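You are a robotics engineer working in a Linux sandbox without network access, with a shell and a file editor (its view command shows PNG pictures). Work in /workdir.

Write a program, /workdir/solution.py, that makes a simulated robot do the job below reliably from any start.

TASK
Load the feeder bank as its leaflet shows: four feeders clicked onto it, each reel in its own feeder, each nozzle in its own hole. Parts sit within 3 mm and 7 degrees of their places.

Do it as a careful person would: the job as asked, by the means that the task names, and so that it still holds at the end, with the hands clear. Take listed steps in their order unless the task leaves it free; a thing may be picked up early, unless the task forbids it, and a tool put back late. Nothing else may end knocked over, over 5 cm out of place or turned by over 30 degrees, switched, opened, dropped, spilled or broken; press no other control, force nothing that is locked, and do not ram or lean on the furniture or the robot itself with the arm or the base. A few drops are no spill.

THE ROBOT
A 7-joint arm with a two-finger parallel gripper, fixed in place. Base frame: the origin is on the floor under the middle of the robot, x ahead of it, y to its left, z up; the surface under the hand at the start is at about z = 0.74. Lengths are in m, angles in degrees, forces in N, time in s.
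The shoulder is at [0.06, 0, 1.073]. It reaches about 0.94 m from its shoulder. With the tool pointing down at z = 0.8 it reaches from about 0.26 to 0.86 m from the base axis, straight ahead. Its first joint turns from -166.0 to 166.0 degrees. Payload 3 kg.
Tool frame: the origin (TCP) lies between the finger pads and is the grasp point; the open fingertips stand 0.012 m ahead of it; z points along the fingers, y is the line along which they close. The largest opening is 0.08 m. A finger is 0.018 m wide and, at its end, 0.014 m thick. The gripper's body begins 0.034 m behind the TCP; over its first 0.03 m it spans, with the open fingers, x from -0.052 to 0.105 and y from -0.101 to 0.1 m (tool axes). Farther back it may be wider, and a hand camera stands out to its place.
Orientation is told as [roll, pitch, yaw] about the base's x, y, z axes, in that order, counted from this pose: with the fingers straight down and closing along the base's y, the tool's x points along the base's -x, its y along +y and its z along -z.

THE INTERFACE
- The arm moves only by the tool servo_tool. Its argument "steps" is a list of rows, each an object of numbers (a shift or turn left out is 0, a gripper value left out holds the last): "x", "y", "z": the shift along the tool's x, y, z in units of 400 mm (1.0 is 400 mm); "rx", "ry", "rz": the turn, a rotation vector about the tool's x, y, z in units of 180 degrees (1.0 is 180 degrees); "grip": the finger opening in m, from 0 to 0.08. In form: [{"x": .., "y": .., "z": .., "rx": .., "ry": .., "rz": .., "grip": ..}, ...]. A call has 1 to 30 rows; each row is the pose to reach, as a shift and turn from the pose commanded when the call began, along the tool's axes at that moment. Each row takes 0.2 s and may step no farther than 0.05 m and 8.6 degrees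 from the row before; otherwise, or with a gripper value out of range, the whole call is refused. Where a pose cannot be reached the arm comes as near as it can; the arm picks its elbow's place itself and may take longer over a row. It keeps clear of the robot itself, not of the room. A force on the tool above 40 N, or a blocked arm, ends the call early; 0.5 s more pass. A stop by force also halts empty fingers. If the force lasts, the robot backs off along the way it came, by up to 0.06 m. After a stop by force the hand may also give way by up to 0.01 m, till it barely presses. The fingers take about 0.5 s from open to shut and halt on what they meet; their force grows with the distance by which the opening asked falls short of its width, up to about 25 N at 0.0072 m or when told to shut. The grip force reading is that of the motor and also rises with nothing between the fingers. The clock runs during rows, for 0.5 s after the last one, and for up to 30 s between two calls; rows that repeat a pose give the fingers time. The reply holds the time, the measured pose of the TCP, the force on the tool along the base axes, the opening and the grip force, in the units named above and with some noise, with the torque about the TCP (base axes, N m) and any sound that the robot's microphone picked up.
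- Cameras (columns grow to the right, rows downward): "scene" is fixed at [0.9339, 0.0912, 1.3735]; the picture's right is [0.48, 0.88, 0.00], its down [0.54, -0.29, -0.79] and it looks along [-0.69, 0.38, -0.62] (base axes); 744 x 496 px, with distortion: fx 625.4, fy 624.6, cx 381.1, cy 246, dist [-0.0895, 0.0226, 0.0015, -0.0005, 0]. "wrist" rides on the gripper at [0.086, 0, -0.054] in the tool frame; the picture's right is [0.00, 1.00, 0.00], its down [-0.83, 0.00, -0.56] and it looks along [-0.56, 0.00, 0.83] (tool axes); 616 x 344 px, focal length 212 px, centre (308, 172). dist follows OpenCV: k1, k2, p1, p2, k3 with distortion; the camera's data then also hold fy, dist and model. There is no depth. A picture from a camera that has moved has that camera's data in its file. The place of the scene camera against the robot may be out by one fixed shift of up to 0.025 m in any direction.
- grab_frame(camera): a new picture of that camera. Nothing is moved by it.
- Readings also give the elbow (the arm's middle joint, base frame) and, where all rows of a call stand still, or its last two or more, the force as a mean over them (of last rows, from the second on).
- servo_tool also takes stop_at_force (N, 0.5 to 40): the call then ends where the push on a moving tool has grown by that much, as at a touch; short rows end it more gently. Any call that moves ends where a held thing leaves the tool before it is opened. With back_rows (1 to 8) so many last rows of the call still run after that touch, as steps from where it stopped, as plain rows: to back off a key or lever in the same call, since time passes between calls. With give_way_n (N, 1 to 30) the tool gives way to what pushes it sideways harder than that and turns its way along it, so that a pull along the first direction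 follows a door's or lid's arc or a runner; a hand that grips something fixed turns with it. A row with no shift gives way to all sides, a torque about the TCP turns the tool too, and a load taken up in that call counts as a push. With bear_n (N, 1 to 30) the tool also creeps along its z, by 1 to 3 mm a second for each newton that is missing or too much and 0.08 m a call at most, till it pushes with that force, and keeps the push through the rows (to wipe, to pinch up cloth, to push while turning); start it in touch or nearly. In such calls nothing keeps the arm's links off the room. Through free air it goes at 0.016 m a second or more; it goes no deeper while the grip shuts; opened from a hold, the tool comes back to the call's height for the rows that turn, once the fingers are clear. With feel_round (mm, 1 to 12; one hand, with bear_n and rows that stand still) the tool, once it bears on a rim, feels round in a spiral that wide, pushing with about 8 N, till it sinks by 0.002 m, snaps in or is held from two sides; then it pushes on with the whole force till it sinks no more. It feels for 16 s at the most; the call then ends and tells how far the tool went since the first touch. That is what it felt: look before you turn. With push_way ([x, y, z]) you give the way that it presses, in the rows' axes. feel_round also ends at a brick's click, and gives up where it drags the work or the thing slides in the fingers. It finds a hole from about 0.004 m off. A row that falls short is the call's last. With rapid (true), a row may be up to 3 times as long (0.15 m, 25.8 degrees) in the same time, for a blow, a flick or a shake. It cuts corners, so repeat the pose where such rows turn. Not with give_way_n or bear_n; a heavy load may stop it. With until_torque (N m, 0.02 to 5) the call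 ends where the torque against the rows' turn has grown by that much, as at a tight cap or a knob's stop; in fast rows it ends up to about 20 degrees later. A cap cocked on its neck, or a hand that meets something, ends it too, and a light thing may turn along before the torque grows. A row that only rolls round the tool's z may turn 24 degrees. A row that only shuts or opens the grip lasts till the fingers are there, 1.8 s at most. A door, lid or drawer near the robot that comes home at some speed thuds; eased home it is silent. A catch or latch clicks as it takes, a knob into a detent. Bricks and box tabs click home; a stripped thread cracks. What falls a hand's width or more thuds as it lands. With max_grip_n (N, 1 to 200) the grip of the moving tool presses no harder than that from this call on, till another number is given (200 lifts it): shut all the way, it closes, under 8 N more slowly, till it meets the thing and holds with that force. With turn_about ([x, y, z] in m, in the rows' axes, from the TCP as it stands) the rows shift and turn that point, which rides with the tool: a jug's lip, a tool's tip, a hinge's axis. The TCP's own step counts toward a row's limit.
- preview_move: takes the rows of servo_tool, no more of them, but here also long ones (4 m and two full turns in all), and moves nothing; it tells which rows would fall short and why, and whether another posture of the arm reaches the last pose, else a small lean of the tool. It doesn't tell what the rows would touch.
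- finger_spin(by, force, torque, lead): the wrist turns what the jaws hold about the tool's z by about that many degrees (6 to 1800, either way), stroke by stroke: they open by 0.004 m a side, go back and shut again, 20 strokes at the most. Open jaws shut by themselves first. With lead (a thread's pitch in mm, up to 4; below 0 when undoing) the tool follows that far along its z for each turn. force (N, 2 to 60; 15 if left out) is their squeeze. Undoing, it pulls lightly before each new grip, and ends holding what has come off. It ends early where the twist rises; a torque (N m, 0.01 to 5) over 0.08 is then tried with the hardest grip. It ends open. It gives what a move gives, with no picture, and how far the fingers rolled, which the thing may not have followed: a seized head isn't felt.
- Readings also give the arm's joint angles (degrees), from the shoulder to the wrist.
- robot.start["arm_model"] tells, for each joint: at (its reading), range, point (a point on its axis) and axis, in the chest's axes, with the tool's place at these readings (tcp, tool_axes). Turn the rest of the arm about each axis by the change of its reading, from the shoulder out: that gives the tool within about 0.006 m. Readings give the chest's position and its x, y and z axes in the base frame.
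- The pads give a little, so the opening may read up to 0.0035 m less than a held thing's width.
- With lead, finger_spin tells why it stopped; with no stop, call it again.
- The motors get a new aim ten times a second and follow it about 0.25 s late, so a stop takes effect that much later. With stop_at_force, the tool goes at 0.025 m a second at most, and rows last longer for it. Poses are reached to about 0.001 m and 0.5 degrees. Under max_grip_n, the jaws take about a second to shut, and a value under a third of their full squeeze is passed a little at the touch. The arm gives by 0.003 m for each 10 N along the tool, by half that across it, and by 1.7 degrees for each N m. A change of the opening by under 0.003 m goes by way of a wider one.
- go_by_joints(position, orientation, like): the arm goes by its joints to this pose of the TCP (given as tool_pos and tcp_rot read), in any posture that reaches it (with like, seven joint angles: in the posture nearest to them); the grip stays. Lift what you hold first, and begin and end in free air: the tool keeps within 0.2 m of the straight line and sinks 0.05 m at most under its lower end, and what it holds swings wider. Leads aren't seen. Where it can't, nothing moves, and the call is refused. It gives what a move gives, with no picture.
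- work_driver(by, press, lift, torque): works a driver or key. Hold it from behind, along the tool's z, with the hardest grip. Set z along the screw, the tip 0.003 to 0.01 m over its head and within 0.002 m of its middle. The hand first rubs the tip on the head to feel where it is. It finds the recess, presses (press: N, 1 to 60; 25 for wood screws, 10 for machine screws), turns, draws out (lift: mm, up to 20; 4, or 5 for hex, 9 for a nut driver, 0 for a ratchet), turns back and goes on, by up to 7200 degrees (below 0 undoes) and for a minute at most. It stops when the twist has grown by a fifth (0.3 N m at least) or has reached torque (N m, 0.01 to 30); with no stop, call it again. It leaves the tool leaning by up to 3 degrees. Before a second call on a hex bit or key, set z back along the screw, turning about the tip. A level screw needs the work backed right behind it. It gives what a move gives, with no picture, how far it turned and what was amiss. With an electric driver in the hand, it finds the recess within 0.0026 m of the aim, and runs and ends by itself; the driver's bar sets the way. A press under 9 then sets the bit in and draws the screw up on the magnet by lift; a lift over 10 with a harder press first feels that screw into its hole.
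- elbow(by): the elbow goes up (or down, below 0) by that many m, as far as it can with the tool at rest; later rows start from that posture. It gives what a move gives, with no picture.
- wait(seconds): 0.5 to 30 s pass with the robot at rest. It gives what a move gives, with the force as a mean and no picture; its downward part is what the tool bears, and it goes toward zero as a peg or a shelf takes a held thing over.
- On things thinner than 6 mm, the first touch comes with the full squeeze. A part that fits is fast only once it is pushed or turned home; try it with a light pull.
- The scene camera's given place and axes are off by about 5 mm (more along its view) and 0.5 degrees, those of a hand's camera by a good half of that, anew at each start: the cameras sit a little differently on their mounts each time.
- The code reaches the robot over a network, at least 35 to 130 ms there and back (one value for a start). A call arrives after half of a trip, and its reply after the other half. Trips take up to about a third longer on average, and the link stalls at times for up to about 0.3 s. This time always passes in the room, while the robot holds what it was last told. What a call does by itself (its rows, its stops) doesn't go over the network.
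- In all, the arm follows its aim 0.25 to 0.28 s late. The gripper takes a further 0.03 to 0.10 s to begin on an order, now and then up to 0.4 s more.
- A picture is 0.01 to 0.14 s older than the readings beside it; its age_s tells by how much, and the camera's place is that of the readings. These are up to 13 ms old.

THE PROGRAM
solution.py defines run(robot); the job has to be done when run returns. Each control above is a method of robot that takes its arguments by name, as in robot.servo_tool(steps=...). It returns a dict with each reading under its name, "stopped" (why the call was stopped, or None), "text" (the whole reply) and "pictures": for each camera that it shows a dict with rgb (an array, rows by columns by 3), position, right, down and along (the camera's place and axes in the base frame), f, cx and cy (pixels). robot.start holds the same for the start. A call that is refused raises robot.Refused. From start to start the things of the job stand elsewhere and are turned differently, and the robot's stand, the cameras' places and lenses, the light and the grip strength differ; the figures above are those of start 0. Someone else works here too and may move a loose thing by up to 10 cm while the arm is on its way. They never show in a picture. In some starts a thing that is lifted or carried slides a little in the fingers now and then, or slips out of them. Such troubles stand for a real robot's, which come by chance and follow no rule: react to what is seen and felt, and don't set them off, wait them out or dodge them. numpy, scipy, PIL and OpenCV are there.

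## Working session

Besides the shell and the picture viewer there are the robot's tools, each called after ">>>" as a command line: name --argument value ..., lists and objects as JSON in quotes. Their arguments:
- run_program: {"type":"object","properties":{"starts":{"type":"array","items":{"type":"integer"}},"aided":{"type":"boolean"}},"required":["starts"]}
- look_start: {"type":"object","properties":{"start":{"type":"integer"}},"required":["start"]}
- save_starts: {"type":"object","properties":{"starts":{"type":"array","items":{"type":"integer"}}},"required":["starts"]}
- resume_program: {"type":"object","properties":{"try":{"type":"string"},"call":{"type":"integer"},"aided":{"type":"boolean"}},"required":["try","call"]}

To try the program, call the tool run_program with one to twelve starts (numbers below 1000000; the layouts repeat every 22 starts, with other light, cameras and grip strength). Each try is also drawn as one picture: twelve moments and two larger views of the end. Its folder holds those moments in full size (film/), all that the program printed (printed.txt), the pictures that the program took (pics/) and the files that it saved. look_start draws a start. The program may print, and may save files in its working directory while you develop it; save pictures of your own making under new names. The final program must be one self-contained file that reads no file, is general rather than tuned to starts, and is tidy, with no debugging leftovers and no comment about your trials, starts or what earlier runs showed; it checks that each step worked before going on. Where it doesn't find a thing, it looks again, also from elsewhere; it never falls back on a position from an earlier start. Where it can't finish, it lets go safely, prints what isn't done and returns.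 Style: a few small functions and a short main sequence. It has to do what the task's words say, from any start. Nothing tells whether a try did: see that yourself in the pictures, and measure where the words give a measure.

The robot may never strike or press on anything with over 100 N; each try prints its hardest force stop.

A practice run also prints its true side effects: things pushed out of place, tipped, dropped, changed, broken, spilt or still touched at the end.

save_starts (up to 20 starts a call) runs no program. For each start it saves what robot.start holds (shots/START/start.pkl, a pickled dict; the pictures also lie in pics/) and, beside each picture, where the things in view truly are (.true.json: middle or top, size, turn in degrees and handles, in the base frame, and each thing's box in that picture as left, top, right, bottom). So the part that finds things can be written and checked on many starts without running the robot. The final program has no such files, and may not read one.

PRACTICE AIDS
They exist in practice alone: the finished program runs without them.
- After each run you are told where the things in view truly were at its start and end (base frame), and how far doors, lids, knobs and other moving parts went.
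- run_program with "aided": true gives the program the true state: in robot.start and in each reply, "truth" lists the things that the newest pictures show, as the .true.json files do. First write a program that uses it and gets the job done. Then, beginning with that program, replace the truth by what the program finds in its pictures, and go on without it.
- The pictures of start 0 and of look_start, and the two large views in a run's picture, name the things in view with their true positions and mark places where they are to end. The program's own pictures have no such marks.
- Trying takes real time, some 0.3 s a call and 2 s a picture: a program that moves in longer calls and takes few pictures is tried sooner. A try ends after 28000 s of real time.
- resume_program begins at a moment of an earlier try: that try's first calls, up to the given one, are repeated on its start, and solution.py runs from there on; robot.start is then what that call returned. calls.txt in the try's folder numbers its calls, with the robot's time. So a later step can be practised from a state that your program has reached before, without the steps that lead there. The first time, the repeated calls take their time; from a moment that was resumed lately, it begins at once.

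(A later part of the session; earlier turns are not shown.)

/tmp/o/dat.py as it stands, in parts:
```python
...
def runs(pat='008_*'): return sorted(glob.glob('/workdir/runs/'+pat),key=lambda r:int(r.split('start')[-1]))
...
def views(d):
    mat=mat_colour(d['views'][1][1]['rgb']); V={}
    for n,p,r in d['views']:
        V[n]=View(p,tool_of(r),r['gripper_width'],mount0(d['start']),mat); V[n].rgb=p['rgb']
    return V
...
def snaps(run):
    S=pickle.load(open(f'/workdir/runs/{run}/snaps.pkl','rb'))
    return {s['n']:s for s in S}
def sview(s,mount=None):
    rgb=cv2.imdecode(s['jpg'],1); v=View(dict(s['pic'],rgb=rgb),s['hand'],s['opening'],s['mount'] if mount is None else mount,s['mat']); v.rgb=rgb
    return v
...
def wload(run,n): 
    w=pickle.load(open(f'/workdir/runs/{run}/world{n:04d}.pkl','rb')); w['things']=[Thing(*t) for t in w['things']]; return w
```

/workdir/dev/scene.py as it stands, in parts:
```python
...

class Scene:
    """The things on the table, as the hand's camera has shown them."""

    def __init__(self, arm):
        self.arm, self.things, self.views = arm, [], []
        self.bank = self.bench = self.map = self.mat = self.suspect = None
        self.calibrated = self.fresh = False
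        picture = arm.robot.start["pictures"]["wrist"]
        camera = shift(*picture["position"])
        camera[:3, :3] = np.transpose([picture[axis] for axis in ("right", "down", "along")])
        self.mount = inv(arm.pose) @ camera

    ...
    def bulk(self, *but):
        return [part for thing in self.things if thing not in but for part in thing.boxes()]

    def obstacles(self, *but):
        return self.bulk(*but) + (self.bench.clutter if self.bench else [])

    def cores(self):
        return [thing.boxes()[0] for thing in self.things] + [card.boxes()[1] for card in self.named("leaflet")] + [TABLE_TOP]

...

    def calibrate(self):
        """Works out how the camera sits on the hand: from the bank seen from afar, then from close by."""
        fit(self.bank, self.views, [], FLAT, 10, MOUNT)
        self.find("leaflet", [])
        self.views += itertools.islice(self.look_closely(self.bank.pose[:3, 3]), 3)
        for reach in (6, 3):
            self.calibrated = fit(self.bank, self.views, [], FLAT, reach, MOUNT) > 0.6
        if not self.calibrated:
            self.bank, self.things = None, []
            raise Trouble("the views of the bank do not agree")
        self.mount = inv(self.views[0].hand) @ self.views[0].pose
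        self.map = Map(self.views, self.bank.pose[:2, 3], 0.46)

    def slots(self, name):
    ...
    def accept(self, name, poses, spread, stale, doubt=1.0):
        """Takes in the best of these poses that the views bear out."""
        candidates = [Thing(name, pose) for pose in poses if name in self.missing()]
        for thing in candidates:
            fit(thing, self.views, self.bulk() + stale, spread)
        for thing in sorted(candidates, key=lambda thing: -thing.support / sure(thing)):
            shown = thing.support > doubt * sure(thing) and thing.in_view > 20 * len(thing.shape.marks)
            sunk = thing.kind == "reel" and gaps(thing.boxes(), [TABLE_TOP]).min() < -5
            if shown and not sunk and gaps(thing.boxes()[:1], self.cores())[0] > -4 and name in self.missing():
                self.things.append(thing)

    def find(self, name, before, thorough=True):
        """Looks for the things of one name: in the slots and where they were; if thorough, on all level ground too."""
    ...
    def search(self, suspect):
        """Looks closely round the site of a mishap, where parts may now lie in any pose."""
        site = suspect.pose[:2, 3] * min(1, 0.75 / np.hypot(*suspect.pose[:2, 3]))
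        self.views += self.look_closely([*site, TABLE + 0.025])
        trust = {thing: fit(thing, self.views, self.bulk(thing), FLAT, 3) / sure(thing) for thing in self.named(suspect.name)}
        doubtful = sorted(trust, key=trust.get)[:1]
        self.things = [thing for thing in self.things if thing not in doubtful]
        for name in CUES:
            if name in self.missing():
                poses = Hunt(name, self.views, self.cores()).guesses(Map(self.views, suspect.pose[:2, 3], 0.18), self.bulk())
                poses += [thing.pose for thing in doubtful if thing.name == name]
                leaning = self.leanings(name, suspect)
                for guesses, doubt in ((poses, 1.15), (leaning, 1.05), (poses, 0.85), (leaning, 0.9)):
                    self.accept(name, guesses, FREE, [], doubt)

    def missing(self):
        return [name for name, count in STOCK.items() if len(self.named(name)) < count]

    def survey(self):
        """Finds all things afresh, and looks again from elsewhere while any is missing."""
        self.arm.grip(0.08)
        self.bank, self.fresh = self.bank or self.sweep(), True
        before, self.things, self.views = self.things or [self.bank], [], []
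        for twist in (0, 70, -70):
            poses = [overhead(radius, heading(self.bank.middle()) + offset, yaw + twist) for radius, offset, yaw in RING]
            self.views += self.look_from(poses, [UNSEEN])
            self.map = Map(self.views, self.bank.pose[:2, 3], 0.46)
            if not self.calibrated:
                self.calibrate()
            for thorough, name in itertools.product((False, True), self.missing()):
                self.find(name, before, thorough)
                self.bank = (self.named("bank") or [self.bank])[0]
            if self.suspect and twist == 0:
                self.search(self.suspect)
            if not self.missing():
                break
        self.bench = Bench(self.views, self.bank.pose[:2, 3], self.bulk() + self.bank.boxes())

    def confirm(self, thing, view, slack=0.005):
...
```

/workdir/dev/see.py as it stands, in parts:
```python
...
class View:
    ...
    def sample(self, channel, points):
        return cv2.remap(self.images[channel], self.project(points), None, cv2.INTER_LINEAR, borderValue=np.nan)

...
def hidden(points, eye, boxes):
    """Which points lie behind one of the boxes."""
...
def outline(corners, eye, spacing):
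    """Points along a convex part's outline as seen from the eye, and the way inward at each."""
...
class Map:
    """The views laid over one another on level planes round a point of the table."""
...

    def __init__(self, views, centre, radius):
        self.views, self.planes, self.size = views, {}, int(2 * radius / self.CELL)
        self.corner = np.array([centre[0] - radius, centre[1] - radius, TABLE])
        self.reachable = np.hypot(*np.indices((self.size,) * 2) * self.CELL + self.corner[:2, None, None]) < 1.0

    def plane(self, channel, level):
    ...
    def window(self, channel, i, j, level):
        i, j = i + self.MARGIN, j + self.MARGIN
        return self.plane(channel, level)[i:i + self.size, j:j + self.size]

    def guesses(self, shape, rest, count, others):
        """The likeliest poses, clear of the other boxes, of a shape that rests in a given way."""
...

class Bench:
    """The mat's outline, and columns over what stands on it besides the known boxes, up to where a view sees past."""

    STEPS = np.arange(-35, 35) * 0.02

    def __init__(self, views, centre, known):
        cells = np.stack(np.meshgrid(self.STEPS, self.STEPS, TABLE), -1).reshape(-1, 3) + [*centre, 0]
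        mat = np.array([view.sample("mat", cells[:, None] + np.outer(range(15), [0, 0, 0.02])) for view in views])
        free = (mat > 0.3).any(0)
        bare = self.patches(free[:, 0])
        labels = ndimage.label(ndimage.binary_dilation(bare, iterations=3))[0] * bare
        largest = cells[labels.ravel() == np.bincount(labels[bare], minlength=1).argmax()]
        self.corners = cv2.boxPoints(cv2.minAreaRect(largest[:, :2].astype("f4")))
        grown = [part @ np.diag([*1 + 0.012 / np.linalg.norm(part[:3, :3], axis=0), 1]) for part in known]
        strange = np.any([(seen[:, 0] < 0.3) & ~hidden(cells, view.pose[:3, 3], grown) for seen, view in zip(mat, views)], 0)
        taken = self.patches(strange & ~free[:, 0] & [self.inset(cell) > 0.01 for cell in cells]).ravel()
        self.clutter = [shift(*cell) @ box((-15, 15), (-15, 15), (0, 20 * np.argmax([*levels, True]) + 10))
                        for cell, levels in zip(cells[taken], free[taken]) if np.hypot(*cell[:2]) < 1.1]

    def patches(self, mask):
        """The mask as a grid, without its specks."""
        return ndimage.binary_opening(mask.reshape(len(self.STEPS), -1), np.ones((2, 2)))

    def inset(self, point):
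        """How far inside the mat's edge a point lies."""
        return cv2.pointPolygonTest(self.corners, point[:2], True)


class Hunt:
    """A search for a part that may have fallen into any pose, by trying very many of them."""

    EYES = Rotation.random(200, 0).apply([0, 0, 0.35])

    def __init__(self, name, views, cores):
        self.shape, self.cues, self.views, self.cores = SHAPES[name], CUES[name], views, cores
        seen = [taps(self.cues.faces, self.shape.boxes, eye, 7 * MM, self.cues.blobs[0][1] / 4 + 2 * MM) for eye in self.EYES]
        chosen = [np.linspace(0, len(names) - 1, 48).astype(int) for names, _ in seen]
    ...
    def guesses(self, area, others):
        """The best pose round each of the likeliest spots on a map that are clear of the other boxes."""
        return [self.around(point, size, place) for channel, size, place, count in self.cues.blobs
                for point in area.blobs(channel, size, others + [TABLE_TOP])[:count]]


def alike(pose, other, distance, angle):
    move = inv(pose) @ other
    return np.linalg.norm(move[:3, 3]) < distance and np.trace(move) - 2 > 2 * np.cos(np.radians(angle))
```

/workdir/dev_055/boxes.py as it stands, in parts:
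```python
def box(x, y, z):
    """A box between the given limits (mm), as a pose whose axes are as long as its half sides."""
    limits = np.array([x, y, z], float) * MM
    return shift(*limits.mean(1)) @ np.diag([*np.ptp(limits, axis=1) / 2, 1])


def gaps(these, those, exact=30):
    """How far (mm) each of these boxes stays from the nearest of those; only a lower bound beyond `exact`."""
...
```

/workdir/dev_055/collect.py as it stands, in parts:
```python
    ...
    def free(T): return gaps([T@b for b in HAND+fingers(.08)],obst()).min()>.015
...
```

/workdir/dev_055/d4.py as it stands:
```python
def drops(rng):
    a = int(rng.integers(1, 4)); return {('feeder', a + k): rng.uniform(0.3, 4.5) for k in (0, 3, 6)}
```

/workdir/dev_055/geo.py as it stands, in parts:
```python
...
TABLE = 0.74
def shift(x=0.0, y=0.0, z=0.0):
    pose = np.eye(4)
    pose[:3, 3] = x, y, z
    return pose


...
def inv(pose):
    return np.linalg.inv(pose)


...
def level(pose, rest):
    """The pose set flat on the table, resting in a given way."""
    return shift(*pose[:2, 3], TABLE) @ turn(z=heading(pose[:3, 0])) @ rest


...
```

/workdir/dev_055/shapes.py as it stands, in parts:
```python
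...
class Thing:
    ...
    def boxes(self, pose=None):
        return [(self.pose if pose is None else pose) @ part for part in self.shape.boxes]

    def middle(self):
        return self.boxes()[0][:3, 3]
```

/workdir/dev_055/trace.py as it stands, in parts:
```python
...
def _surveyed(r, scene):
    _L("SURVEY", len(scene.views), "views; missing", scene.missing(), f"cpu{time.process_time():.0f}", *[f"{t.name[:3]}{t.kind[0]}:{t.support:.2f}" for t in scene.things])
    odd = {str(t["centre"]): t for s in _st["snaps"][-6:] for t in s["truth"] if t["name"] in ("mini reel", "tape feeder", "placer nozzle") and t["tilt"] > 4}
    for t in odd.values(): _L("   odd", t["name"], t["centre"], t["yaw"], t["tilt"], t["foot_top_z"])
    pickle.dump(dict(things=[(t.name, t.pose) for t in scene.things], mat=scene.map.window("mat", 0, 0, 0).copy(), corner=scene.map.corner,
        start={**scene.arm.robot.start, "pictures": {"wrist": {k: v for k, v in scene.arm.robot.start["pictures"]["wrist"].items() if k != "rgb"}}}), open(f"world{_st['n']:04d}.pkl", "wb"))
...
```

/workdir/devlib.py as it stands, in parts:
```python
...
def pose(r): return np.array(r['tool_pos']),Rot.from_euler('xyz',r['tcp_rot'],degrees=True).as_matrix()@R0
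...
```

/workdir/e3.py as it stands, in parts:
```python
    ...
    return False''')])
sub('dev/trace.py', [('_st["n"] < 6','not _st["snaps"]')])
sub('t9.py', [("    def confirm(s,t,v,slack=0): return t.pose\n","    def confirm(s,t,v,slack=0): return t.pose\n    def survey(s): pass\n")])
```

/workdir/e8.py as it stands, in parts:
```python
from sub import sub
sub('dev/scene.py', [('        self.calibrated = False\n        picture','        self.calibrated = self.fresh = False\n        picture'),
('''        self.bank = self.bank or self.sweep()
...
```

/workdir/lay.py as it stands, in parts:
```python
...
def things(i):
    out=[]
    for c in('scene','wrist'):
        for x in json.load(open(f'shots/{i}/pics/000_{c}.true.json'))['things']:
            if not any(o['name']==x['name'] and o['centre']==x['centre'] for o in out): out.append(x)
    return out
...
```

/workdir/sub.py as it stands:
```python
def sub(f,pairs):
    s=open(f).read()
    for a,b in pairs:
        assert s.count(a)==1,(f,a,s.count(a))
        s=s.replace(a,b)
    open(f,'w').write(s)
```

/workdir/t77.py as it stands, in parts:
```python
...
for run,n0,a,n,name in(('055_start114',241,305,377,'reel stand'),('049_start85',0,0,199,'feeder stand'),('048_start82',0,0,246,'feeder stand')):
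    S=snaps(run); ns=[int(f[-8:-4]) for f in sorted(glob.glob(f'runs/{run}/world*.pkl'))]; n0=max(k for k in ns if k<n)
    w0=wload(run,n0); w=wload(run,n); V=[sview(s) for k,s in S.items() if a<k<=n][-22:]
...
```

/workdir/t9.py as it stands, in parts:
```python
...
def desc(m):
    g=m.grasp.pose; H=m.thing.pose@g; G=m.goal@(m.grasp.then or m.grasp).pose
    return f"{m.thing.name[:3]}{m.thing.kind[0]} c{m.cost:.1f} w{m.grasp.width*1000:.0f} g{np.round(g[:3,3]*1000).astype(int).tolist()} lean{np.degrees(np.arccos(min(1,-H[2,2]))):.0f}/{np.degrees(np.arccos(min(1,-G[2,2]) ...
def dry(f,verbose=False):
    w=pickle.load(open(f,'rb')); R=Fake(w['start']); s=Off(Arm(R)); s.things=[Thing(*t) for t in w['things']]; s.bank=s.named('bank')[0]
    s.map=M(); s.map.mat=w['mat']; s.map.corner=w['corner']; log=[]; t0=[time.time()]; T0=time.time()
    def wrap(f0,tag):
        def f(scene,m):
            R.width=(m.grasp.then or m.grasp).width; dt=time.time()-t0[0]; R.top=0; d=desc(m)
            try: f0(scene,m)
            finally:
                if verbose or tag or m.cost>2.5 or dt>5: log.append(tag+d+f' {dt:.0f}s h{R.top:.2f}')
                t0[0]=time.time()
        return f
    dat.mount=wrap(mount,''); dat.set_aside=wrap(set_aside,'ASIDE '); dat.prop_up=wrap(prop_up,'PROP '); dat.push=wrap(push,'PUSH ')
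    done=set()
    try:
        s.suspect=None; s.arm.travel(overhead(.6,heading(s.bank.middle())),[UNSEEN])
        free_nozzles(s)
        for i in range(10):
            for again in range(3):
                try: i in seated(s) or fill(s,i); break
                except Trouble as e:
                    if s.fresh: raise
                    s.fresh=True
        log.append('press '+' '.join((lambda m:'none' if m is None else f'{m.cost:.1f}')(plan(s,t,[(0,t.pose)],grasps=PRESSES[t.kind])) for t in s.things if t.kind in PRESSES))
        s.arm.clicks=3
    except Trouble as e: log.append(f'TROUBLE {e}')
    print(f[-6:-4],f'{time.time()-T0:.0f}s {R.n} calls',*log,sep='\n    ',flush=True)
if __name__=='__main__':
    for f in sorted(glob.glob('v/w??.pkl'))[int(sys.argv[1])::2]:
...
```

```bash
cd /workdir; python3 - <<'E'
from sub import sub
s=open('dev/see.py').read()
a=s.index('class Bench:'); b=s.index('class Hunt:')
s=s[:a]+'''class Bench:
    """Where the views show the bare mat, on a coarse grid, and the mat's outline."""

    STEPS = np.arange(-35, 35) * 0.02

    def __init__(self, views, centre):
        self.views = views
        self.cells = np.stack(np.meshgrid(self.STEPS, self.STEPS, TABLE), -1).reshape(-1, 3) + [*centre, 0]
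        columns = self.cells[:, None] + np.outer(range(15), [0, 0, 0.02])
        self.free = np.any([view.sample("mat", columns) > 0.3 for view in views], 0)
        bare = self.patches(self.free[:, 0])
        labels = ndimage.label(ndimage.binary_dilation(bare, iterations=3))[0] * bare
        largest = self.cells[labels.ravel() == np.bincount(labels[bare], minlength=1).argmax()]
        self.corners = cv2.boxPoints(cv2.minAreaRect(largest[:, :2].astype("f4")))

    def patches(self, mask):
        """The mask as a grid, without its specks."""
        return ndimage.binary_opening(mask.reshape(len(self.STEPS), -1), np.ones((2, 2)))

    def inset(self, points):
        """How far inside the mat's edge the points lie."""
        sides = np.roll(self.corners, -1, 0) - self.corners
        return ((points[..., None, :2] - self.corners) * sides / np.hypot(*sides.T)[:, None]).sum(-1).min(-1)

    def clutter(self, known):
        """Columns over what stands on the mat besides the known boxes, each up to where a view sees past it."""
        grown = [part @ np.diag([*1 + 0.012 / np.linalg.norm(part[:3, :3], axis=0), 1]) for part in known]
        strange = np.any([(view.sample("mat", self.cells[None])[0] < 0.3) & ~hidden(self.cells, view.pose[:3, 3], grown)
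                          for view in self.views], 0)
        taken = self.patches(strange & ~self.free[:, 0] & (self.inset(self.cells) > 0.01)).ravel()
        return [shift(*cell) @ box((-15, 15), (-15, 15), (0, 20 * np.argmax([*levels, True]) + 10))
                for cell, levels in zip(self.cells[taken], self.free[taken]) if np.hypot(*cell[:2]) < 1.1]


'''+s[b:]
open('dev/see.py','w').write(s)
sub('dev/see.py',[('def __init__(self, views, centre, radius):','def __init__(self, views, centre, radius, bench=None):'),
('''        self.reachable = np.hypot(*np.indices((self.size,) * 2) * self.CELL + self.corner[:2, None, None]) < 1.0
''','''        points = np.dstack(np.indices((self.size,) * 2)) * self.CELL + self.corner[:2]
        self.reachable = (np.linalg.norm(points, axis=2) < 1.0) & (not bench or bench.inset(points) > -0.06)
''')])
sub('dev/scene.py',[('self.arm, self.things, self.views = arm, [], []','self.arm, self.things, self.clutter, self.views = arm, [], [], []'),
('return self.bulk(*but) + (self.bench.clutter if self.bench else [])','return self.bulk(*but) + self.clutter'),
('''        self.mount = inv(self.views[0].hand) @ self.views[0].pose
        self.map = Map(self.views, self.bank.pose[:2, 3], 0.46)
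''','''        self.mount = inv(self.views[0].hand) @ self.views[0].pose
        self.chart()
'''),
('''            self.map = Map(self.views, self.bank.pose[:2, 3], 0.46)
''','''            self.chart()
'''),
('''    def calibrate(self):''','''    def chart(self):
        self.bench = Bench(self.views, self.bank.pose[:2, 3])
        self.map = Map(self.views, self.bank.pose[:2, 3], 0.5, self.bench)

    def calibrate(self):'''),
('''        self.bench = Bench(self.views, self.bank.pose[:2, 3], self.bulk() + self.bank.boxes())
''','''        self.clutter = self.bench.clutter(self.bulk() + self.bank.boxes())
'''),
('''                poses = Hunt(name, self.views, self.cores()).guesses(Map(self.views, suspect.pose[:2, 3], 0.18), self.bulk())
''','''                area = Map(self.views, suspect.pose[:2, 3], 0.18, self.bench)
                poses = Hunt(name, self.views, self.cores()).guesses(area, self.bulk())
'''),
('''            if shown and not sunk and gaps(thing.boxes()[:1], self.cores())[0] > -4 and name in self.missing():
                self.things.append(thing)
''','''            apart = gaps(thing.boxes()[:1], self.cores())[0] > (-8 if thing.kind == "stand" else -4)
            if shown and apart and not sunk and name in self.missing():
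                thing.pose = settled(thing)
                self.things.append(thing)
'''),
('''class Scene:
''','''def settled(thing):
    """The thing's pose, set exactly flat on the table if it is nearly so."""
    flats = [level(thing.pose @ inv(rest), rest) for rest in thing.shape.rests]
    return next((flat for flat in flats if alike(flat, thing.pose, 0.003, 4)), thing.pose)


class Scene:
''')])
E
cat > t78.py <<'E'
# offline replay of the first survey + kinematic dry run
from t9 import *
import t9
def first(r):
    run=r.split('/')[-1]; n=int(sorted(glob.glob(r+'/world*.pkl'))[0][-8:-4]); w=wload(run,n); S=snaps(run); M=[s for k,s in S.items() if k>n][0]['mount']
    sc=Scene.__new__(Scene); sc.views=[sview(s,M) for k,s in S.items() if k<=n][-9:]; sc.things=[t for t in w['things'] if t.name=='leaflet']; sc.bank=[t for t in w['things'] if t.name=='bank'][0]; sc.chart()
    for th,name in itertools.product((False,True),sc.missing()): sc.find(name,[sc.bank],th)
    C=sc.bench.clutter(sc.bulk()); e=max(min(np.linalg.norm(t.middle()-o.middle()) for o in w['things'] if o.name==t.name) for t in sc.things)
    print(run,'missing',sc.missing(),f'maxdiff {e*1000:.1f} clutter {len(C)} nearest {gaps(C,[b for t in sc.things if t.name!="leaflet" for b in t.boxes()],200).min() if C else 0:.0f} inset {min(sc.bench.inset(t.middle()) for t in sc.things)*1000:.0f}',end=' ')
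    w.update(things=[(t.name,t.pose) for t in sc.things],clutter=C,corners=sc.bench.corners,mat=sc.map.window('mat',0,0,0),corner=sc.map.corner); f=f"v/n{int(run.split('start')[1])%100:02d}.pkl"; pickle.dump(w,open(f,'wb')); dry(f)
if __name__=='__main__':
    for r in [r for p in sys.argv[2:] for r in runs(p)][int(sys.argv[1])::2]: first(r)
E
python3 - <<'E'
from sub import sub
sub('/workdir/t9.py',[("log=[]; t0=","s.clutter=w.get('clutter',[]); s.bench=Bench.__new__(Bench); s.bench.corners=w.get('corners'); log=[]; t0="),
("        log.append('press '+","        verbose and log.append('press '+"),
("lean{np.degrees(np.arccos(min(1,-H[2,2]))):.0f}/{np.degrees(np.arccos(min(1,-G[2,2]))):.0f}","lean{np.degrees(np.arccos(min(1,-H[2,2]))):.0f}/{np.degrees(np.arccos(min(1,-G[2,2]))):.0f} to{np.round(m.goal[:2,3]*1000).astype(int).tolist()}"),("m.cost>2.5","m.cost>4")])
E
time (OMP_NUM_THREADS=1 python3 t78.py 0 '051_*' '052_*' > v/o0.txt 2>&1 & OMP_NUM_THREADS=1 python3 t78.py 1 '051_*' '052_*' > v/o1.txt 2>&1; wait); cat v/o0.txt v/o1.txt
```

```text
051_start86 missing [] maxdiff 1.9 clutter 50 nearest 125 inset 20 86
    3s 390 calls
    ASIDE feef c6.1 w45 g[13,-67,22] lean30/60 to[487,406] 2s h1.03
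051_start88 missing [] maxdiff 2.1 clutter 42 nearest 118 inset 44 88
    3s 369 calls
    ASIDE oran c2.8 w8 g[0,0,34] lean0/0 to[435,337] 1s h0.84
051_start90 missing [] maxdiff 2.1 clutter 39 nearest 84 inset 24 90
    7s 480 calls
    ASIDE gren c2.7 w8 g[0,0,34] lean0/0 to[390,334] 1s h0.99
    ASIDE feef c5.6 w45 g[-8,-36,22] lean30/60 to[311,345] 2s h0.94
    gren c6.7 w8 g[0,0,34] lean0/0 to[406,583] 0s h0.94
    ASIDE oran c4.0 w8 g[2,2,36] lean20/20 to[150,394] 1s h0.91
051_start92 missing [] maxdiff 2.0 clutter 219 nearest 126 inset 22 92
    3s 365 calls
051_start94 missing [] maxdiff 2.0 clutter 38 nearest 128 inset 5 94
    2s 369 calls
    ASIDE gren c2.3 w8 g[0,0,34] lean0/0 to[556,359] 1s h0.90
051_start96 missing [] maxdiff 1.9 clutter 36 nearest 146 inset -8 96
    11s 422 calls
    ASIDE feef c4.4 w45 g[-7,-67,22] lean15/15 to[590,-202] 2s h0.88
    ASIDE feef c3.7 w45 g[-8,-36,22] lean30/60 to[489,-71] 2s h0.90
052_start98 missing [] maxdiff 2.0 clutter 34 nearest 145 inset 32 98
    1s 335 calls
052_start100 missing [] maxdiff 2.1 clutter 2 nearest 148 inset 37 00
    3s 325 calls
052_start102 missing [] maxdiff 2.0 clutter 188 nearest 129 inset 36 02
    2s 334 calls
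052_start104 missing [] maxdiff 2.0 clutter 12 nearest 94 inset 34 04
    3s 386 calls
    ASIDE feef c3.5 w45 g[-8,-36,22] lean18/72 to[407,315] 1s h0.95
052_start106 missing [] maxdiff 2.1 clutter 196 nearest 97 inset -19 06
    8s 469 calls
    ASIDE gren c3.1 w8 g[0,0,34] lean0/0 to[506,256] 1s h0.98
    ASIDE feef c6.0 w45 g[-7,62,22] lean15/15 to[588,106] 2s h0.93
    ASIDE feef c7.7 w45 g[-6,-15,22] lean5/85 to[585,95] 2s h0.90
052_start108 missing [] maxdiff 2.2 clutter 51 nearest 125 inset 20 08
    3s 389 calls
    ASIDE feef c6.1 w45 g[13,-67,22] lean30/60 to[487,406] 1s h1.03
051_start87 missing [] maxdiff 2.0 clutter 10 nearest 124 inset 81 87
    4s 377 calls
    ASIDE feef c3.3 w45 g[-8,-36,22] lean30/60 to[516,304] 2s h0.90
051_start89 missing [] maxdiff 2.1 clutter 76 nearest 112 inset 33 89
    8s 475 calls
    ASIDE feef c4.6 w45 g[-6,-36,22] lean5/85 to[633,-166] 2s h0.94
    ASIDE feef c7.0 w45 g[-7,62,22] lean15/15 to[633,-128] 2s h0.85
    ASIDE feef c5.3 w45 g[-8,-36,22] lean18/72 to[513,-38] 2s h0.93
051_start91 missing [] maxdiff 2.1 clutter 38 nearest 145 inset 24 91
    2s 343 calls
051_start93 missing [] maxdiff 2.2 clutter 9 nearest 91 inset -8 93
    3s 380 calls
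    ASIDE feef c4.0 w45 g[-8,-36,22] lean18/72 to[381,312] 1s h0.90
051_start95 missing [] maxdiff 1.9 clutter 217 nearest 124 inset 14 95
    4s 391 calls
    ASIDE feef c3.5 w45 g[-6,-36,22] lean5/85 to[623,-17] 2s h1.02
052_start97 missing [] maxdiff 2.0 clutter 27 nearest 119 inset -9 97
    6s 426 calls
    ASIDE feef c10.1 w45 g[-15,62,22] lean8/5 to[519,-153] 2s h1.02
    ASIDE feef c7.1 w45 g[-6,-15,22] lean5/85 to[579,-221] 2s h0.88
052_start99 missing [] maxdiff 2.0 clutter 7 nearest 127 inset 26 99
    3s 387 calls
    ASIDE feef c4.2 w45 g[-8,-36,22] lean18/72 to[587,287] 2s h1.01
052_start101 missing [] maxdiff 2.2 clutter 17 nearest 113 inset 47 01
    3s 367 calls
    gren c4.5 w8 g[-5,3,37] lean40/40 to[376,523] 0s h0.91
052_start103 missing [] maxdiff 2.2 clutter 237 nearest 129 inset 28 03
    4s 343 calls
052_start105 missing [] maxdiff 2.1 clutter 24 nearest 103 inset 12 05
    2s 375 calls
    ASIDE gren c2.6 w8 g[0,0,34] lean0/0 to[521,391] 1s h0.84
052_start107 missing [] maxdiff 2.1 clutter 43 nearest 125 inset 35 07
    1s 333 calls
real	3m51.329s
user	7m17.629s
sys	0m1.585s
```

```bash
cd /workdir; python3 - <<'E'
from sub import sub
sub('dev/scene.py',[('''    """The thing's pose, set exactly flat on the table if it is nearly so."""
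    flats = [level(thing.pose @ inv(rest), rest) for rest in thing.shape.rests]
''','''    """The thing's pose; a feeder that is nearly flat on the table is taken to be exactly so."""
    flats = [level(thing.pose @ inv(rest), rest) for rest in thing.shape.rests if thing.kind == "feeder"]
''')])
sub('dev/see.py',[('bench.inset(points) > -0.06','bench.inset(points) > -0.08')])
sub('dev/trace.py',[('"views; missing", scene.missing(),','"views; missing", scene.missing(), "clutter", len(scene.clutter),'),
('corner=scene.map.corner,','corner=scene.map.corner, clutter=scene.clutter, corners=scene.bench.corners,')])
E
sh build.sh "trace.py d4.py"
```

```text
(no output)
```

>>> run_program --starts '[114,117,124,125]' --aided true

```text
start 114: the program ran to its end; ended at 2340 s after 1459 calls; force stops 0; side effects: none; picture: runs/056_start114/film.png
truly, at the start (base frame, m): feeder bank middle [0.403, 0.452, 0.751], turned 127.0 degrees; mini reel middle [0.61, 0.377, 0.793], turned -45.0 degrees; mini reel middle [0.562, 0.425, 0.793], turned -45.0 degrees; mini reel middle [0.634, 0.353, 0.793], turned -45.0 degrees; mini reel middle [0.586, 0.401, 0.793], turned -45.0 degrees; placer nozzle middle [0.559, 0.227, 0.756], turned -5.0 degrees; placer nozzle middle [0.692, 0.367, 0.756], turned 140.0 degrees; tape feeder middle [0.278, 0.675, 0.772], turned -43.0 degrees; tape feeder middle [0.303, 0.652, 0.772], turned -43.0 degrees; tape feeder middle [0.327, 0.628, 0.772], turned -43.0 degrees; tape feeder middle [0.352, 0.605, 0.772], turned -43.0 degrees; thumb nut middle [0.841, 0.086, 0.83], turned -45.0 degrees
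truly, at the end (base frame, m): feeder bank middle [0.404, 0.452, 0.751], turned 127.0 degrees; mini reel middle [0.407, 0.387, 0.824], turned -53.0 degrees; mini reel middle [0.387, 0.417, 0.824], turned -53.0 degrees; mini reel middle [0.363, 0.444, 0.824], turned -53.0 degrees; mini reel middle [0.341, 0.473, 0.824], turned -53.0 degrees; placer nozzle middle [0.481, 0.481, 0.768], turned 169.0 degrees; tape feeder middle [0.361, 0.487, 0.781], turned 127.0 degrees; tape feeder middle [0.426, 0.401, 0.781], turned 127.0 degrees; tape feeder middle [0.404, 0.429, 0.781], turned 127.0 degrees; tape feeder middle [0.382, 0.458, 0.781], turned 127.0 degrees; reel stand middle [0.576, 0.367, 0.751], turned -45.0 degrees; feeder bank leaflet middle [0.621, 0.623, 0.873], turned -43.0 degrees
Looking again: the feeder is not between the fingers.
Looking again: the feeder does not go in.
Looking again: the feeder is not between the fingers.
Looking again: the feeder is not between the fingers.
Looking again: the feeder is not between the fingers.
Looking again: the feeder is not between the fingers.
Looking again: the feeder is not between the fingers.
Looking again: the way in is blocked.
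Looking again: no orange nozzle can be taken to its place.
Looking again: no green nozzle can be taken to its place.
Looking again: no green nozzle can be taken to its place.
Looking again: no green nozzle can be taken to its place.
Looking again: no green nozzle can be taken to its place.
Not in place: green nozzle, orange nozzle.

start 117: the program ran to its end; ended at 1439 s after 782 calls; force stops 0; side effects: none; picture: runs/056_start117/film.png
truly, at the start (base frame, m): feeder bank middle [0.384, 0.494, 0.751], turned -38.0 degrees; mini reel middle [0.5, 0.292, 0.793], turned -51.0 degrees; mini reel middle [0.458, 0.345, 0.793], turned -51.0 degrees; mini reel middle [0.521, 0.265, 0.793], turned -51.0 degrees; mini reel middle [0.479, 0.318, 0.793], turned -51.0 degrees; placer nozzle middle [0.227, 0.463, 0.756], turned -125.0 degrees; placer nozzle middle [0.636, 0.358, 0.756], turned 59.0 degrees; tape feeder middle [0.24, 0.676, 0.772], turned -49.0 degrees; tape feeder middle [0.084, 0.57, 0.749], turned 165.0 degrees; tape feeder middle [0.285, 0.625, 0.772], turned -49.0 degrees; tape feeder middle [0.307, 0.599, 0.772], turned -49.0 degrees; feeder stand middle [0.274, 0.637, 0.746], turned -49.0 degrees
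truly, at the end (base frame, m): feeder bank middle [0.384, 0.494, 0.751], turned -38.0 degrees; mini reel middle [0.5, 0.292, 0.793], turned -51.0 degrees; mini reel middle [0.458, 0.345, 0.793], turned -51.0 degrees; mini reel middle [0.521, 0.265, 0.793], turned -51.0 degrees; mini reel middle [0.479, 0.318, 0.793], turned -51.0 degrees; placer nozzle middle [0.227, 0.463, 0.756], turned -125.0 degrees; placer nozzle middle [0.636, 0.358, 0.756], turned 59.0 degrees; tape feeder middle [0.147, 0.533, 0.816], turned 56.0 degrees; tape feeder middle [0.378, 0.515, 0.781], turned -38.0 degrees; tape feeder middle [0.406, 0.493, 0.781], turned -38.0 degrees; tape feeder middle [0.349, 0.537, 0.781], turned -38.0 degrees; reel stand middle [0.465, 0.285, 0.751], turned -51.0 degrees; feeder bank leaflet middle [0.54, 0.66, 0.873], turned -45.0 degrees
Looking again: the feeder is not between the fingers.
Looking again: the feeder is not between the fingers.
Looking again: the feeder is not between the fingers.
Looking again: the feeder is not between the fingers.
Looking again: no feeder can be taken to its place.
Looking again: no feeder can be taken to its place.
Looking again: no feeder can be taken to its place.
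Looking again: no feeder can be taken to its place.
Not in place: feeder, white reel, blue reel, yellow reel, red reel, green nozzle, orange nozzle.

start 124: the program ran to its end; ended at 771 s after 593 calls; force stops 0; side effects: none; picture: runs/056_start124/film.png
truly, at the start (base frame, m): feeder bank middle [0.329, 0.454, 0.751], turned -34.0 degrees; mini reel middle [0.565, 0.358, 0.793], turned -56.0 degrees; mini reel middle [0.527, 0.414, 0.793], turned -56.0 degrees; mini reel middle [0.584, 0.329, 0.793], turned -56.0 degrees; mini reel middle [0.546, 0.386, 0.793], turned -56.0 degrees; placer nozzle middle [0.351, 0.31, 0.756], turned -46.0 degrees; placer nozzle middle [0.613, 0.278, 0.756], turned 130.0 degrees; tape feeder middle [0.216, 0.671, 0.772], turned -45.0 degrees; tape feeder middle [0.24, 0.647, 0.772], turned -45.0 degrees; tape feeder middle [0.264, 0.623, 0.772], turned -45.0 degrees; tape feeder middle [0.288, 0.599, 0.772], turned -45.0 degrees; feeder stand middle [0.252, 0.635, 0.746], turned -45.0 degrees
truly, at the end (base frame, m): feeder bank middle [0.328, 0.454, 0.751], turned -33.0 degrees; mini reel middle [0.301, 0.511, 0.824], turned -33.0 degrees; mini reel middle [0.332, 0.491, 0.824], turned -33.0 degrees; mini reel middle [0.362, 0.471, 0.824], turned -33.0 degrees; mini reel middle [0.391, 0.452, 0.824], turned -34.0 degrees; placer nozzle middle [0.265, 0.401, 0.768], turned -48.0 degrees; placer nozzle middle [0.305, 0.374, 0.768], turned -130.0 degrees; tape feeder middle [0.29, 0.494, 0.781], turned -33.0 degrees; tape feeder middle [0.38, 0.435, 0.781], turned -34.0 degrees; tape feeder middle [0.32, 0.474, 0.781], turned -33.0 degrees; tape feeder middle [0.35, 0.455, 0.781],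 turned -33.0 degrees; feeder bank leaflet middle [0.54, 0.66, 0.873], turned -45.0 degrees; reel stand middle [0.53, 0.354, 0.751], turned -56.0 degrees
Looking again: the feeder is not between the fingers.
Looking again: no feeder can be taken to its place.
The bank is loaded.

start 125: the program ran to its end; ended at 14 s after 16 calls; force stops 0; side effects: none; picture: runs/056_start125/film.png
truly, at the start (base frame, m): feeder bank middle [0.153, 0.629, 0.751], turned -55.0 degrees; mini reel middle [0.327, 0.518, 0.793], turned -45.0 degrees; mini reel middle [0.279, 0.566, 0.793], turned -45.0 degrees; mini reel middle [0.352, 0.494, 0.793], turned -45.0 degrees; mini reel middle [0.303, 0.542, 0.793], turned -45.0 degrees; placer nozzle middle [0.392, 0.45, 0.756], turned 17.0 degrees; placer nozzle middle [0.419, 0.505, 0.756], turned 105.0 degrees; tape feeder middle [0.005, 0.824, 0.772], turned -51.0 degrees; tape feeder middle [0.026, 0.797, 0.772], turned -51.0 degrees; tape feeder middle [0.048, 0.771, 0.772], turned -51.0 degrees; tape feeder middle [0.069, 0.744, 0.772], turned -51.0 degrees
truly, at the end (base frame, m): feeder bank middle [0.153, 0.629, 0.751], turned -55.0 degrees; mini reel middle [0.327, 0.518, 0.793], turned -45.0 degrees; mini reel middle [0.279, 0.566, 0.793], turned -45.0 degrees; mini reel middle [0.352, 0.494, 0.793], turned -45.0 degrees; mini reel middle [0.303, 0.542, 0.793], turned -45.0 degrees; placer nozzle middle [0.392, 0.45, 0.756], turned 17.0 degrees; placer nozzle middle [0.419, 0.505, 0.756], turned 105.0 degrees; tape feeder middle [0.005, 0.824, 0.772], turned -51.0 degrees; tape feeder middle [0.026, 0.797, 0.772], turned -51.0 degrees; tape feeder middle [0.048, 0.771, 0.772],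 turned -51.0 degrees; tape feeder middle [0.069, 0.744, 0.772], turned -51.0 degrees
Looking again: it found no way there; nothing moved.
Looking again: it found no way there; nothing moved.
Looking again: it found no way there; nothing moved.
Looking again: it found no way there; nothing moved.
Not in place: feeder, feeder, feeder, feeder, white reel, blue reel, yellow reel, red reel, green nozzle, orange nozzle.
```

```bash
cd /workdir; cat runs/056_start125/log.txt | cut -c1-200 | head; head -8 runs/056_start125/calls.txt; grep -c REFUSED runs/*/log.txt | grep -v ":0"; for s in 114 117; do echo == $s; grep 'INJECT\|TROUBLE\|odd\|PROP\|ASIDE\|PUSH\|MOUNT [fgo]' runs/056_start$s/log.txt | cut -c1-135 | awk '!(/TROUBLE fill/ && n++>1)' | head -42; done
```

```text
   2    0.9 REFUSED go_by_joints it found no way there; nothing moved
   2    0.9 LET GO None
   4    3.8 REFUSED go_by_joints it found no way there; nothing moved
   6    4.8 REFUSED go_by_joints it found no way there; nothing moved
   6    4.8 LET GO None
   8    7.6 REFUSED go_by_joints it found no way there; nothing moved
  10    8.6 REFUSED go_by_joints it found no way there; nothing moved
  10    8.6 LET GO None
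  12   12.1 REFUSED go_by_joints it found no way there; nothing moved
  14   13.1 REFUSED go_by_joints it found no way there; nothing moved
1 0.9 s servo_tool
2 3.8 s servo_tool
3 4.8 s servo_tool
4 7.6 s servo_tool
5 8.6 s servo_tool
6 12.1 s servo_tool
7 13.1 s servo_tool
8 13.9 s servo_tool
runs/031_start62/log.txt:1
runs/048_start81/log.txt:1
runs/056_start125/log.txt:8
== 114
  38   51.5 MOUNT feeder cost 0.9 w18 g[0 -5 41] lean 0/0 to [404 429 762] cpu20
  76  105.1 MOUNT feeder cost 0.4 w18 g[0 -5 41] lean 0/0 to [382 458 762] cpu21
  95  129.3 INJECTED DROP feeder [382 497 901] ['heard: thud']
 100  129.3 TROUBLE mount the feeder is not between the fingers ['mount', 'bring', 'travel', 'jump', 'note']
 177  317.3    odd tape feeder [0.364, 0.526, 0.782] 50.0 8 [0.745, 0.818]
 177  317.3 MOUNT feeder cost 1.5 w18 g[0 -5 45] lean 0/0 to [383 458 762] cpu290
 223  447.4 TROUBLE mount the feeder does not go in ['mount', 'insert']
 324  604.5    odd tape feeder [0.382, 0.543, 0.771] -24.0 90 [0.762, 0.78]
 324  604.5 ASIDE feeder cost 5.8 w45 g[-11 -36 22] lean 5/85 to [673 31 816] cpu337
 344  638.8 TROUBLE set_aside the feeder is not between the fingers ['set_aside', 'put_down', 'bring', 'travel', 'jump', 'note']
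 380  701.2    odd tape feeder [0.703, 0.28, 0.749] 172.0 90 [0.74, 0.758]
 380  701.2 ASIDE feeder cost 3.6 w45 g[7 -36 22] lean 15/15 to [673 113 749] cpu377
 409  754.9 INJECTED DROP feeder [687 314 1050] ['heard: thud']
 414  754.9 TROUBLE set_aside the feeder is not between the fingers ['set_aside', 'put_down', 'bring', 'travel', 'creep', 'jump', 'note
 480  881.7    odd tape feeder [0.663, 0.241, 0.749] -174.0 90 [0.74, 0.758]
 480  881.7 ASIDE feeder cost 8.4 w45 g[-15 -36 22] lean 5/85 to [703 1 816] cpu440
 522  940.9 MOUNT feeder cost 1.8 w18 g[0 -5 41] lean 75/15 to [383 458 762] cpu440
 570  994.3 MOUNT feeder cost 1.6 w18 g[0 -5 41] lean 0/0 to [426 401 762] cpu441
 584 1008.6 INJECTED DROP feeder [300 651 900] []
 589 1008.6 TROUBLE mount the feeder is not between the fingers ['mount', 'bring', 'travel', 'creep', 'jump', 'note']
 625 1091.1    odd tape feeder [0.311, 0.629, 0.762] -40.0 90 [0.753, 0.771]
 625 1091.1 ASIDE feeder cost 6.9 w45 g[-11 10 22] lean 5/5 to [632 102 749] cpu497
 667 1155.0 ASIDE feeder cost 2.9 w45 g[-8 -36 22] lean 30/60 to [193 533 816] cpu499
 713 1207.4 MOUNT feeder cost 1.7 w18 g[0 -5 41] lean 75/15 to [426 401 762] cpu500
 760 1259.0 MOUNT feeder cost 1.2 w18 g[0 -5 41] lean 15/15 to [361 487 761] cpu501
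 777 1279.4 TROUBLE pick the feeder is not between the fingers ['pick', 'slide', 'note']
 812 1330.3 MOUNT feeder cost 1.0 w18 g[0 -5 45] lean 0/0 to [361 487 761] cpu561
 829 1381.9 TROUBLE pick the feeder is not between the fingers ['pick', 'slide', 'note']
 866 1440.5 MOUNT feeder cost 1.0 w18 g[0 -5 41] lean 0/0 to [361 487 761] cpu613
1002 1612.8 TROUBLE mount the way in is blocked ['mount', 'lower', 'enter']
1103 1740.5    odd mini reel [0.563, 0.426, 0.793] -45.0 6 [0.738, 0.847]
1259 1909.0 MOUNT green nozzle cost 1.4 w8 g[3 -1 36] lean 17/20 to [481 481 751] cpu648
1302 1956.1 TROUBLE fill no orange nozzle can be taken to its place ['fill']
1341 2023.9    odd mini reel [0.387, 0.417, 0.824] -53.0 6 [0.769, 0.879]
1341 2023.9    odd mini reel [0.363, 0.444, 0.824] -53.0 5 [0.77, 0.878]
1341 2023.9 TROUBLE fill no green nozzle can be taken to its place ['fill']
1379 2113.2    odd mini reel [0.387, 0.417, 0.824] -53.0 6 [0.769, 0.879]
1379 2113.2    odd mini reel [0.363, 0.444, 0.824] -53.0 5 [0.77, 0.878]
1417 2204.1    odd mini reel [0.387, 0.417, 0.824] -53.0 6 [0.769, 0.879]
1417 2204.1    odd mini reel [0.363, 0.444, 0.824] -53.0 5 [0.77, 0.878]
1455 2300.9    odd mini reel [0.387, 0.417, 0.824] -53.0 6 [0.769, 0.879]
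1455 2300.9    odd mini reel [0.363, 0.444, 0.824] -53.0 5 [0.77, 0.878]
== 117
  38   49.8    odd tape feeder [0.084, 0.57, 0.749] 165.0 90 [0.74, 0.758]
  38   49.8 ASIDE feeder cost 3.4 w45 g[-6 -36 22] lean 5/85 to [623 -17 816] cpu27
  87  125.1 MOUNT feeder cost 0.8 w18 g[0 -5 41] lean 75/15 to [378 515 762] cpu27
 113  155.5 INJECTED DROP feeder [562 152 967] []
 118  155.5 TROUBLE mount the feeder is not between the fingers ['mount', 'bring', 'travel', 'jump', 'note']
 155  223.8    odd tape feeder [0.617, 0.009, 0.749] -32.0 90 [0.74, 0.758]
 155  223.8 ASIDE feeder cost 3.5 w45 g[8 -36 22] lean 18/72 to [135 553 816] cpu61
 202  293.1 MOUNT feeder cost 1.0 w18 g[0 -5 45] lean 75/15 to [378 515 762] cpu61
 244  337.4 MOUNT feeder cost 0.5 w18 g[0 -5 41] lean 0/0 to [407 493 762] cpu62
 259  354.5 INJECTED DROP feeder [395 501 900] ['heard: thud']
 264  354.5 TROUBLE mount the feeder is not between the fingers ['mount', 'bring', 'travel', 'jump', 'note']
 297  425.5    odd tape feeder [0.365, 0.559, 0.771] 107.0 90 [0.762, 0.78]
 297  425.5 ASIDE feeder cost 8.2 w45 g[-15 62 22] lean 5/5 to [585 42 749] cpu103
 339  491.7 ASIDE feeder cost 4.7 w45 g[-6 -36 22] lean 5/85 to [143 522 816] cpu105
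 353  509.4 TROUBLE pick the feeder is not between the fingers ['pick', 'slide', 'note']
 391  572.5    odd tape feeder [0.607, 0.052, 0.749] -15.0 90 [0.74, 0.758]
 391  572.5 ASIDE feeder cost 5.5 w45 g[-6 -15 22] lean 5/85 to [143 522 816] cpu146
 438  649.8 MOUNT feeder cost 1.6 w18 g[0 -25 41] lean 90/0 to [406 493 762] cpu147
 458  672.7 INJECTED DROP feeder [209 513 950] ['heard: thud']
 463  672.7 TROUBLE mount the feeder is not between the fingers ['mount', 'bring', 'travel', 'jump', 'note']
 544  864.3    odd tape feeder [0.147, 0.533, 0.816] 56.0 90 [0.74, 0.892]
 544  864.3 MOUNT feeder cost 1.6 w18 g[0 -5 45] lean 0/0 to [406 493 762] cpu346
 581  933.4 MOUNT feeder cost 0.9 w18 g[0 -5 45] lean 2/0 to [349 537 762] cpu346
 615  967.2 TROUBLE fill no feeder can be taken to its place ['fill']
 668 1090.8    odd tape feeder [0.147, 0.533, 0.816] 56.0 90 [0.74, 0.892]
 668 1090.8 TROUBLE fill no feeder can be taken to its place ['fill']
 723 1248.8    odd tape feeder [0.147, 0.533, 0.816] 56.0 90 [0.74, 0.892]
 778 1400.9    odd tape feeder [0.147, 0.533, 0.816] 56.0 90 [0.74, 0.892]
```

>>> save_starts --starts '[125,103,15]'

```text
shots/125: start.pkl, pics/000_scene.true.json, pics/000_wrist.true.json
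shots/103: start.pkl, pics/000_scene.true.json, pics/000_wrist.true.json
shots/15: start.pkl, pics/000_scene.true.json, pics/000_wrist.true.json
```

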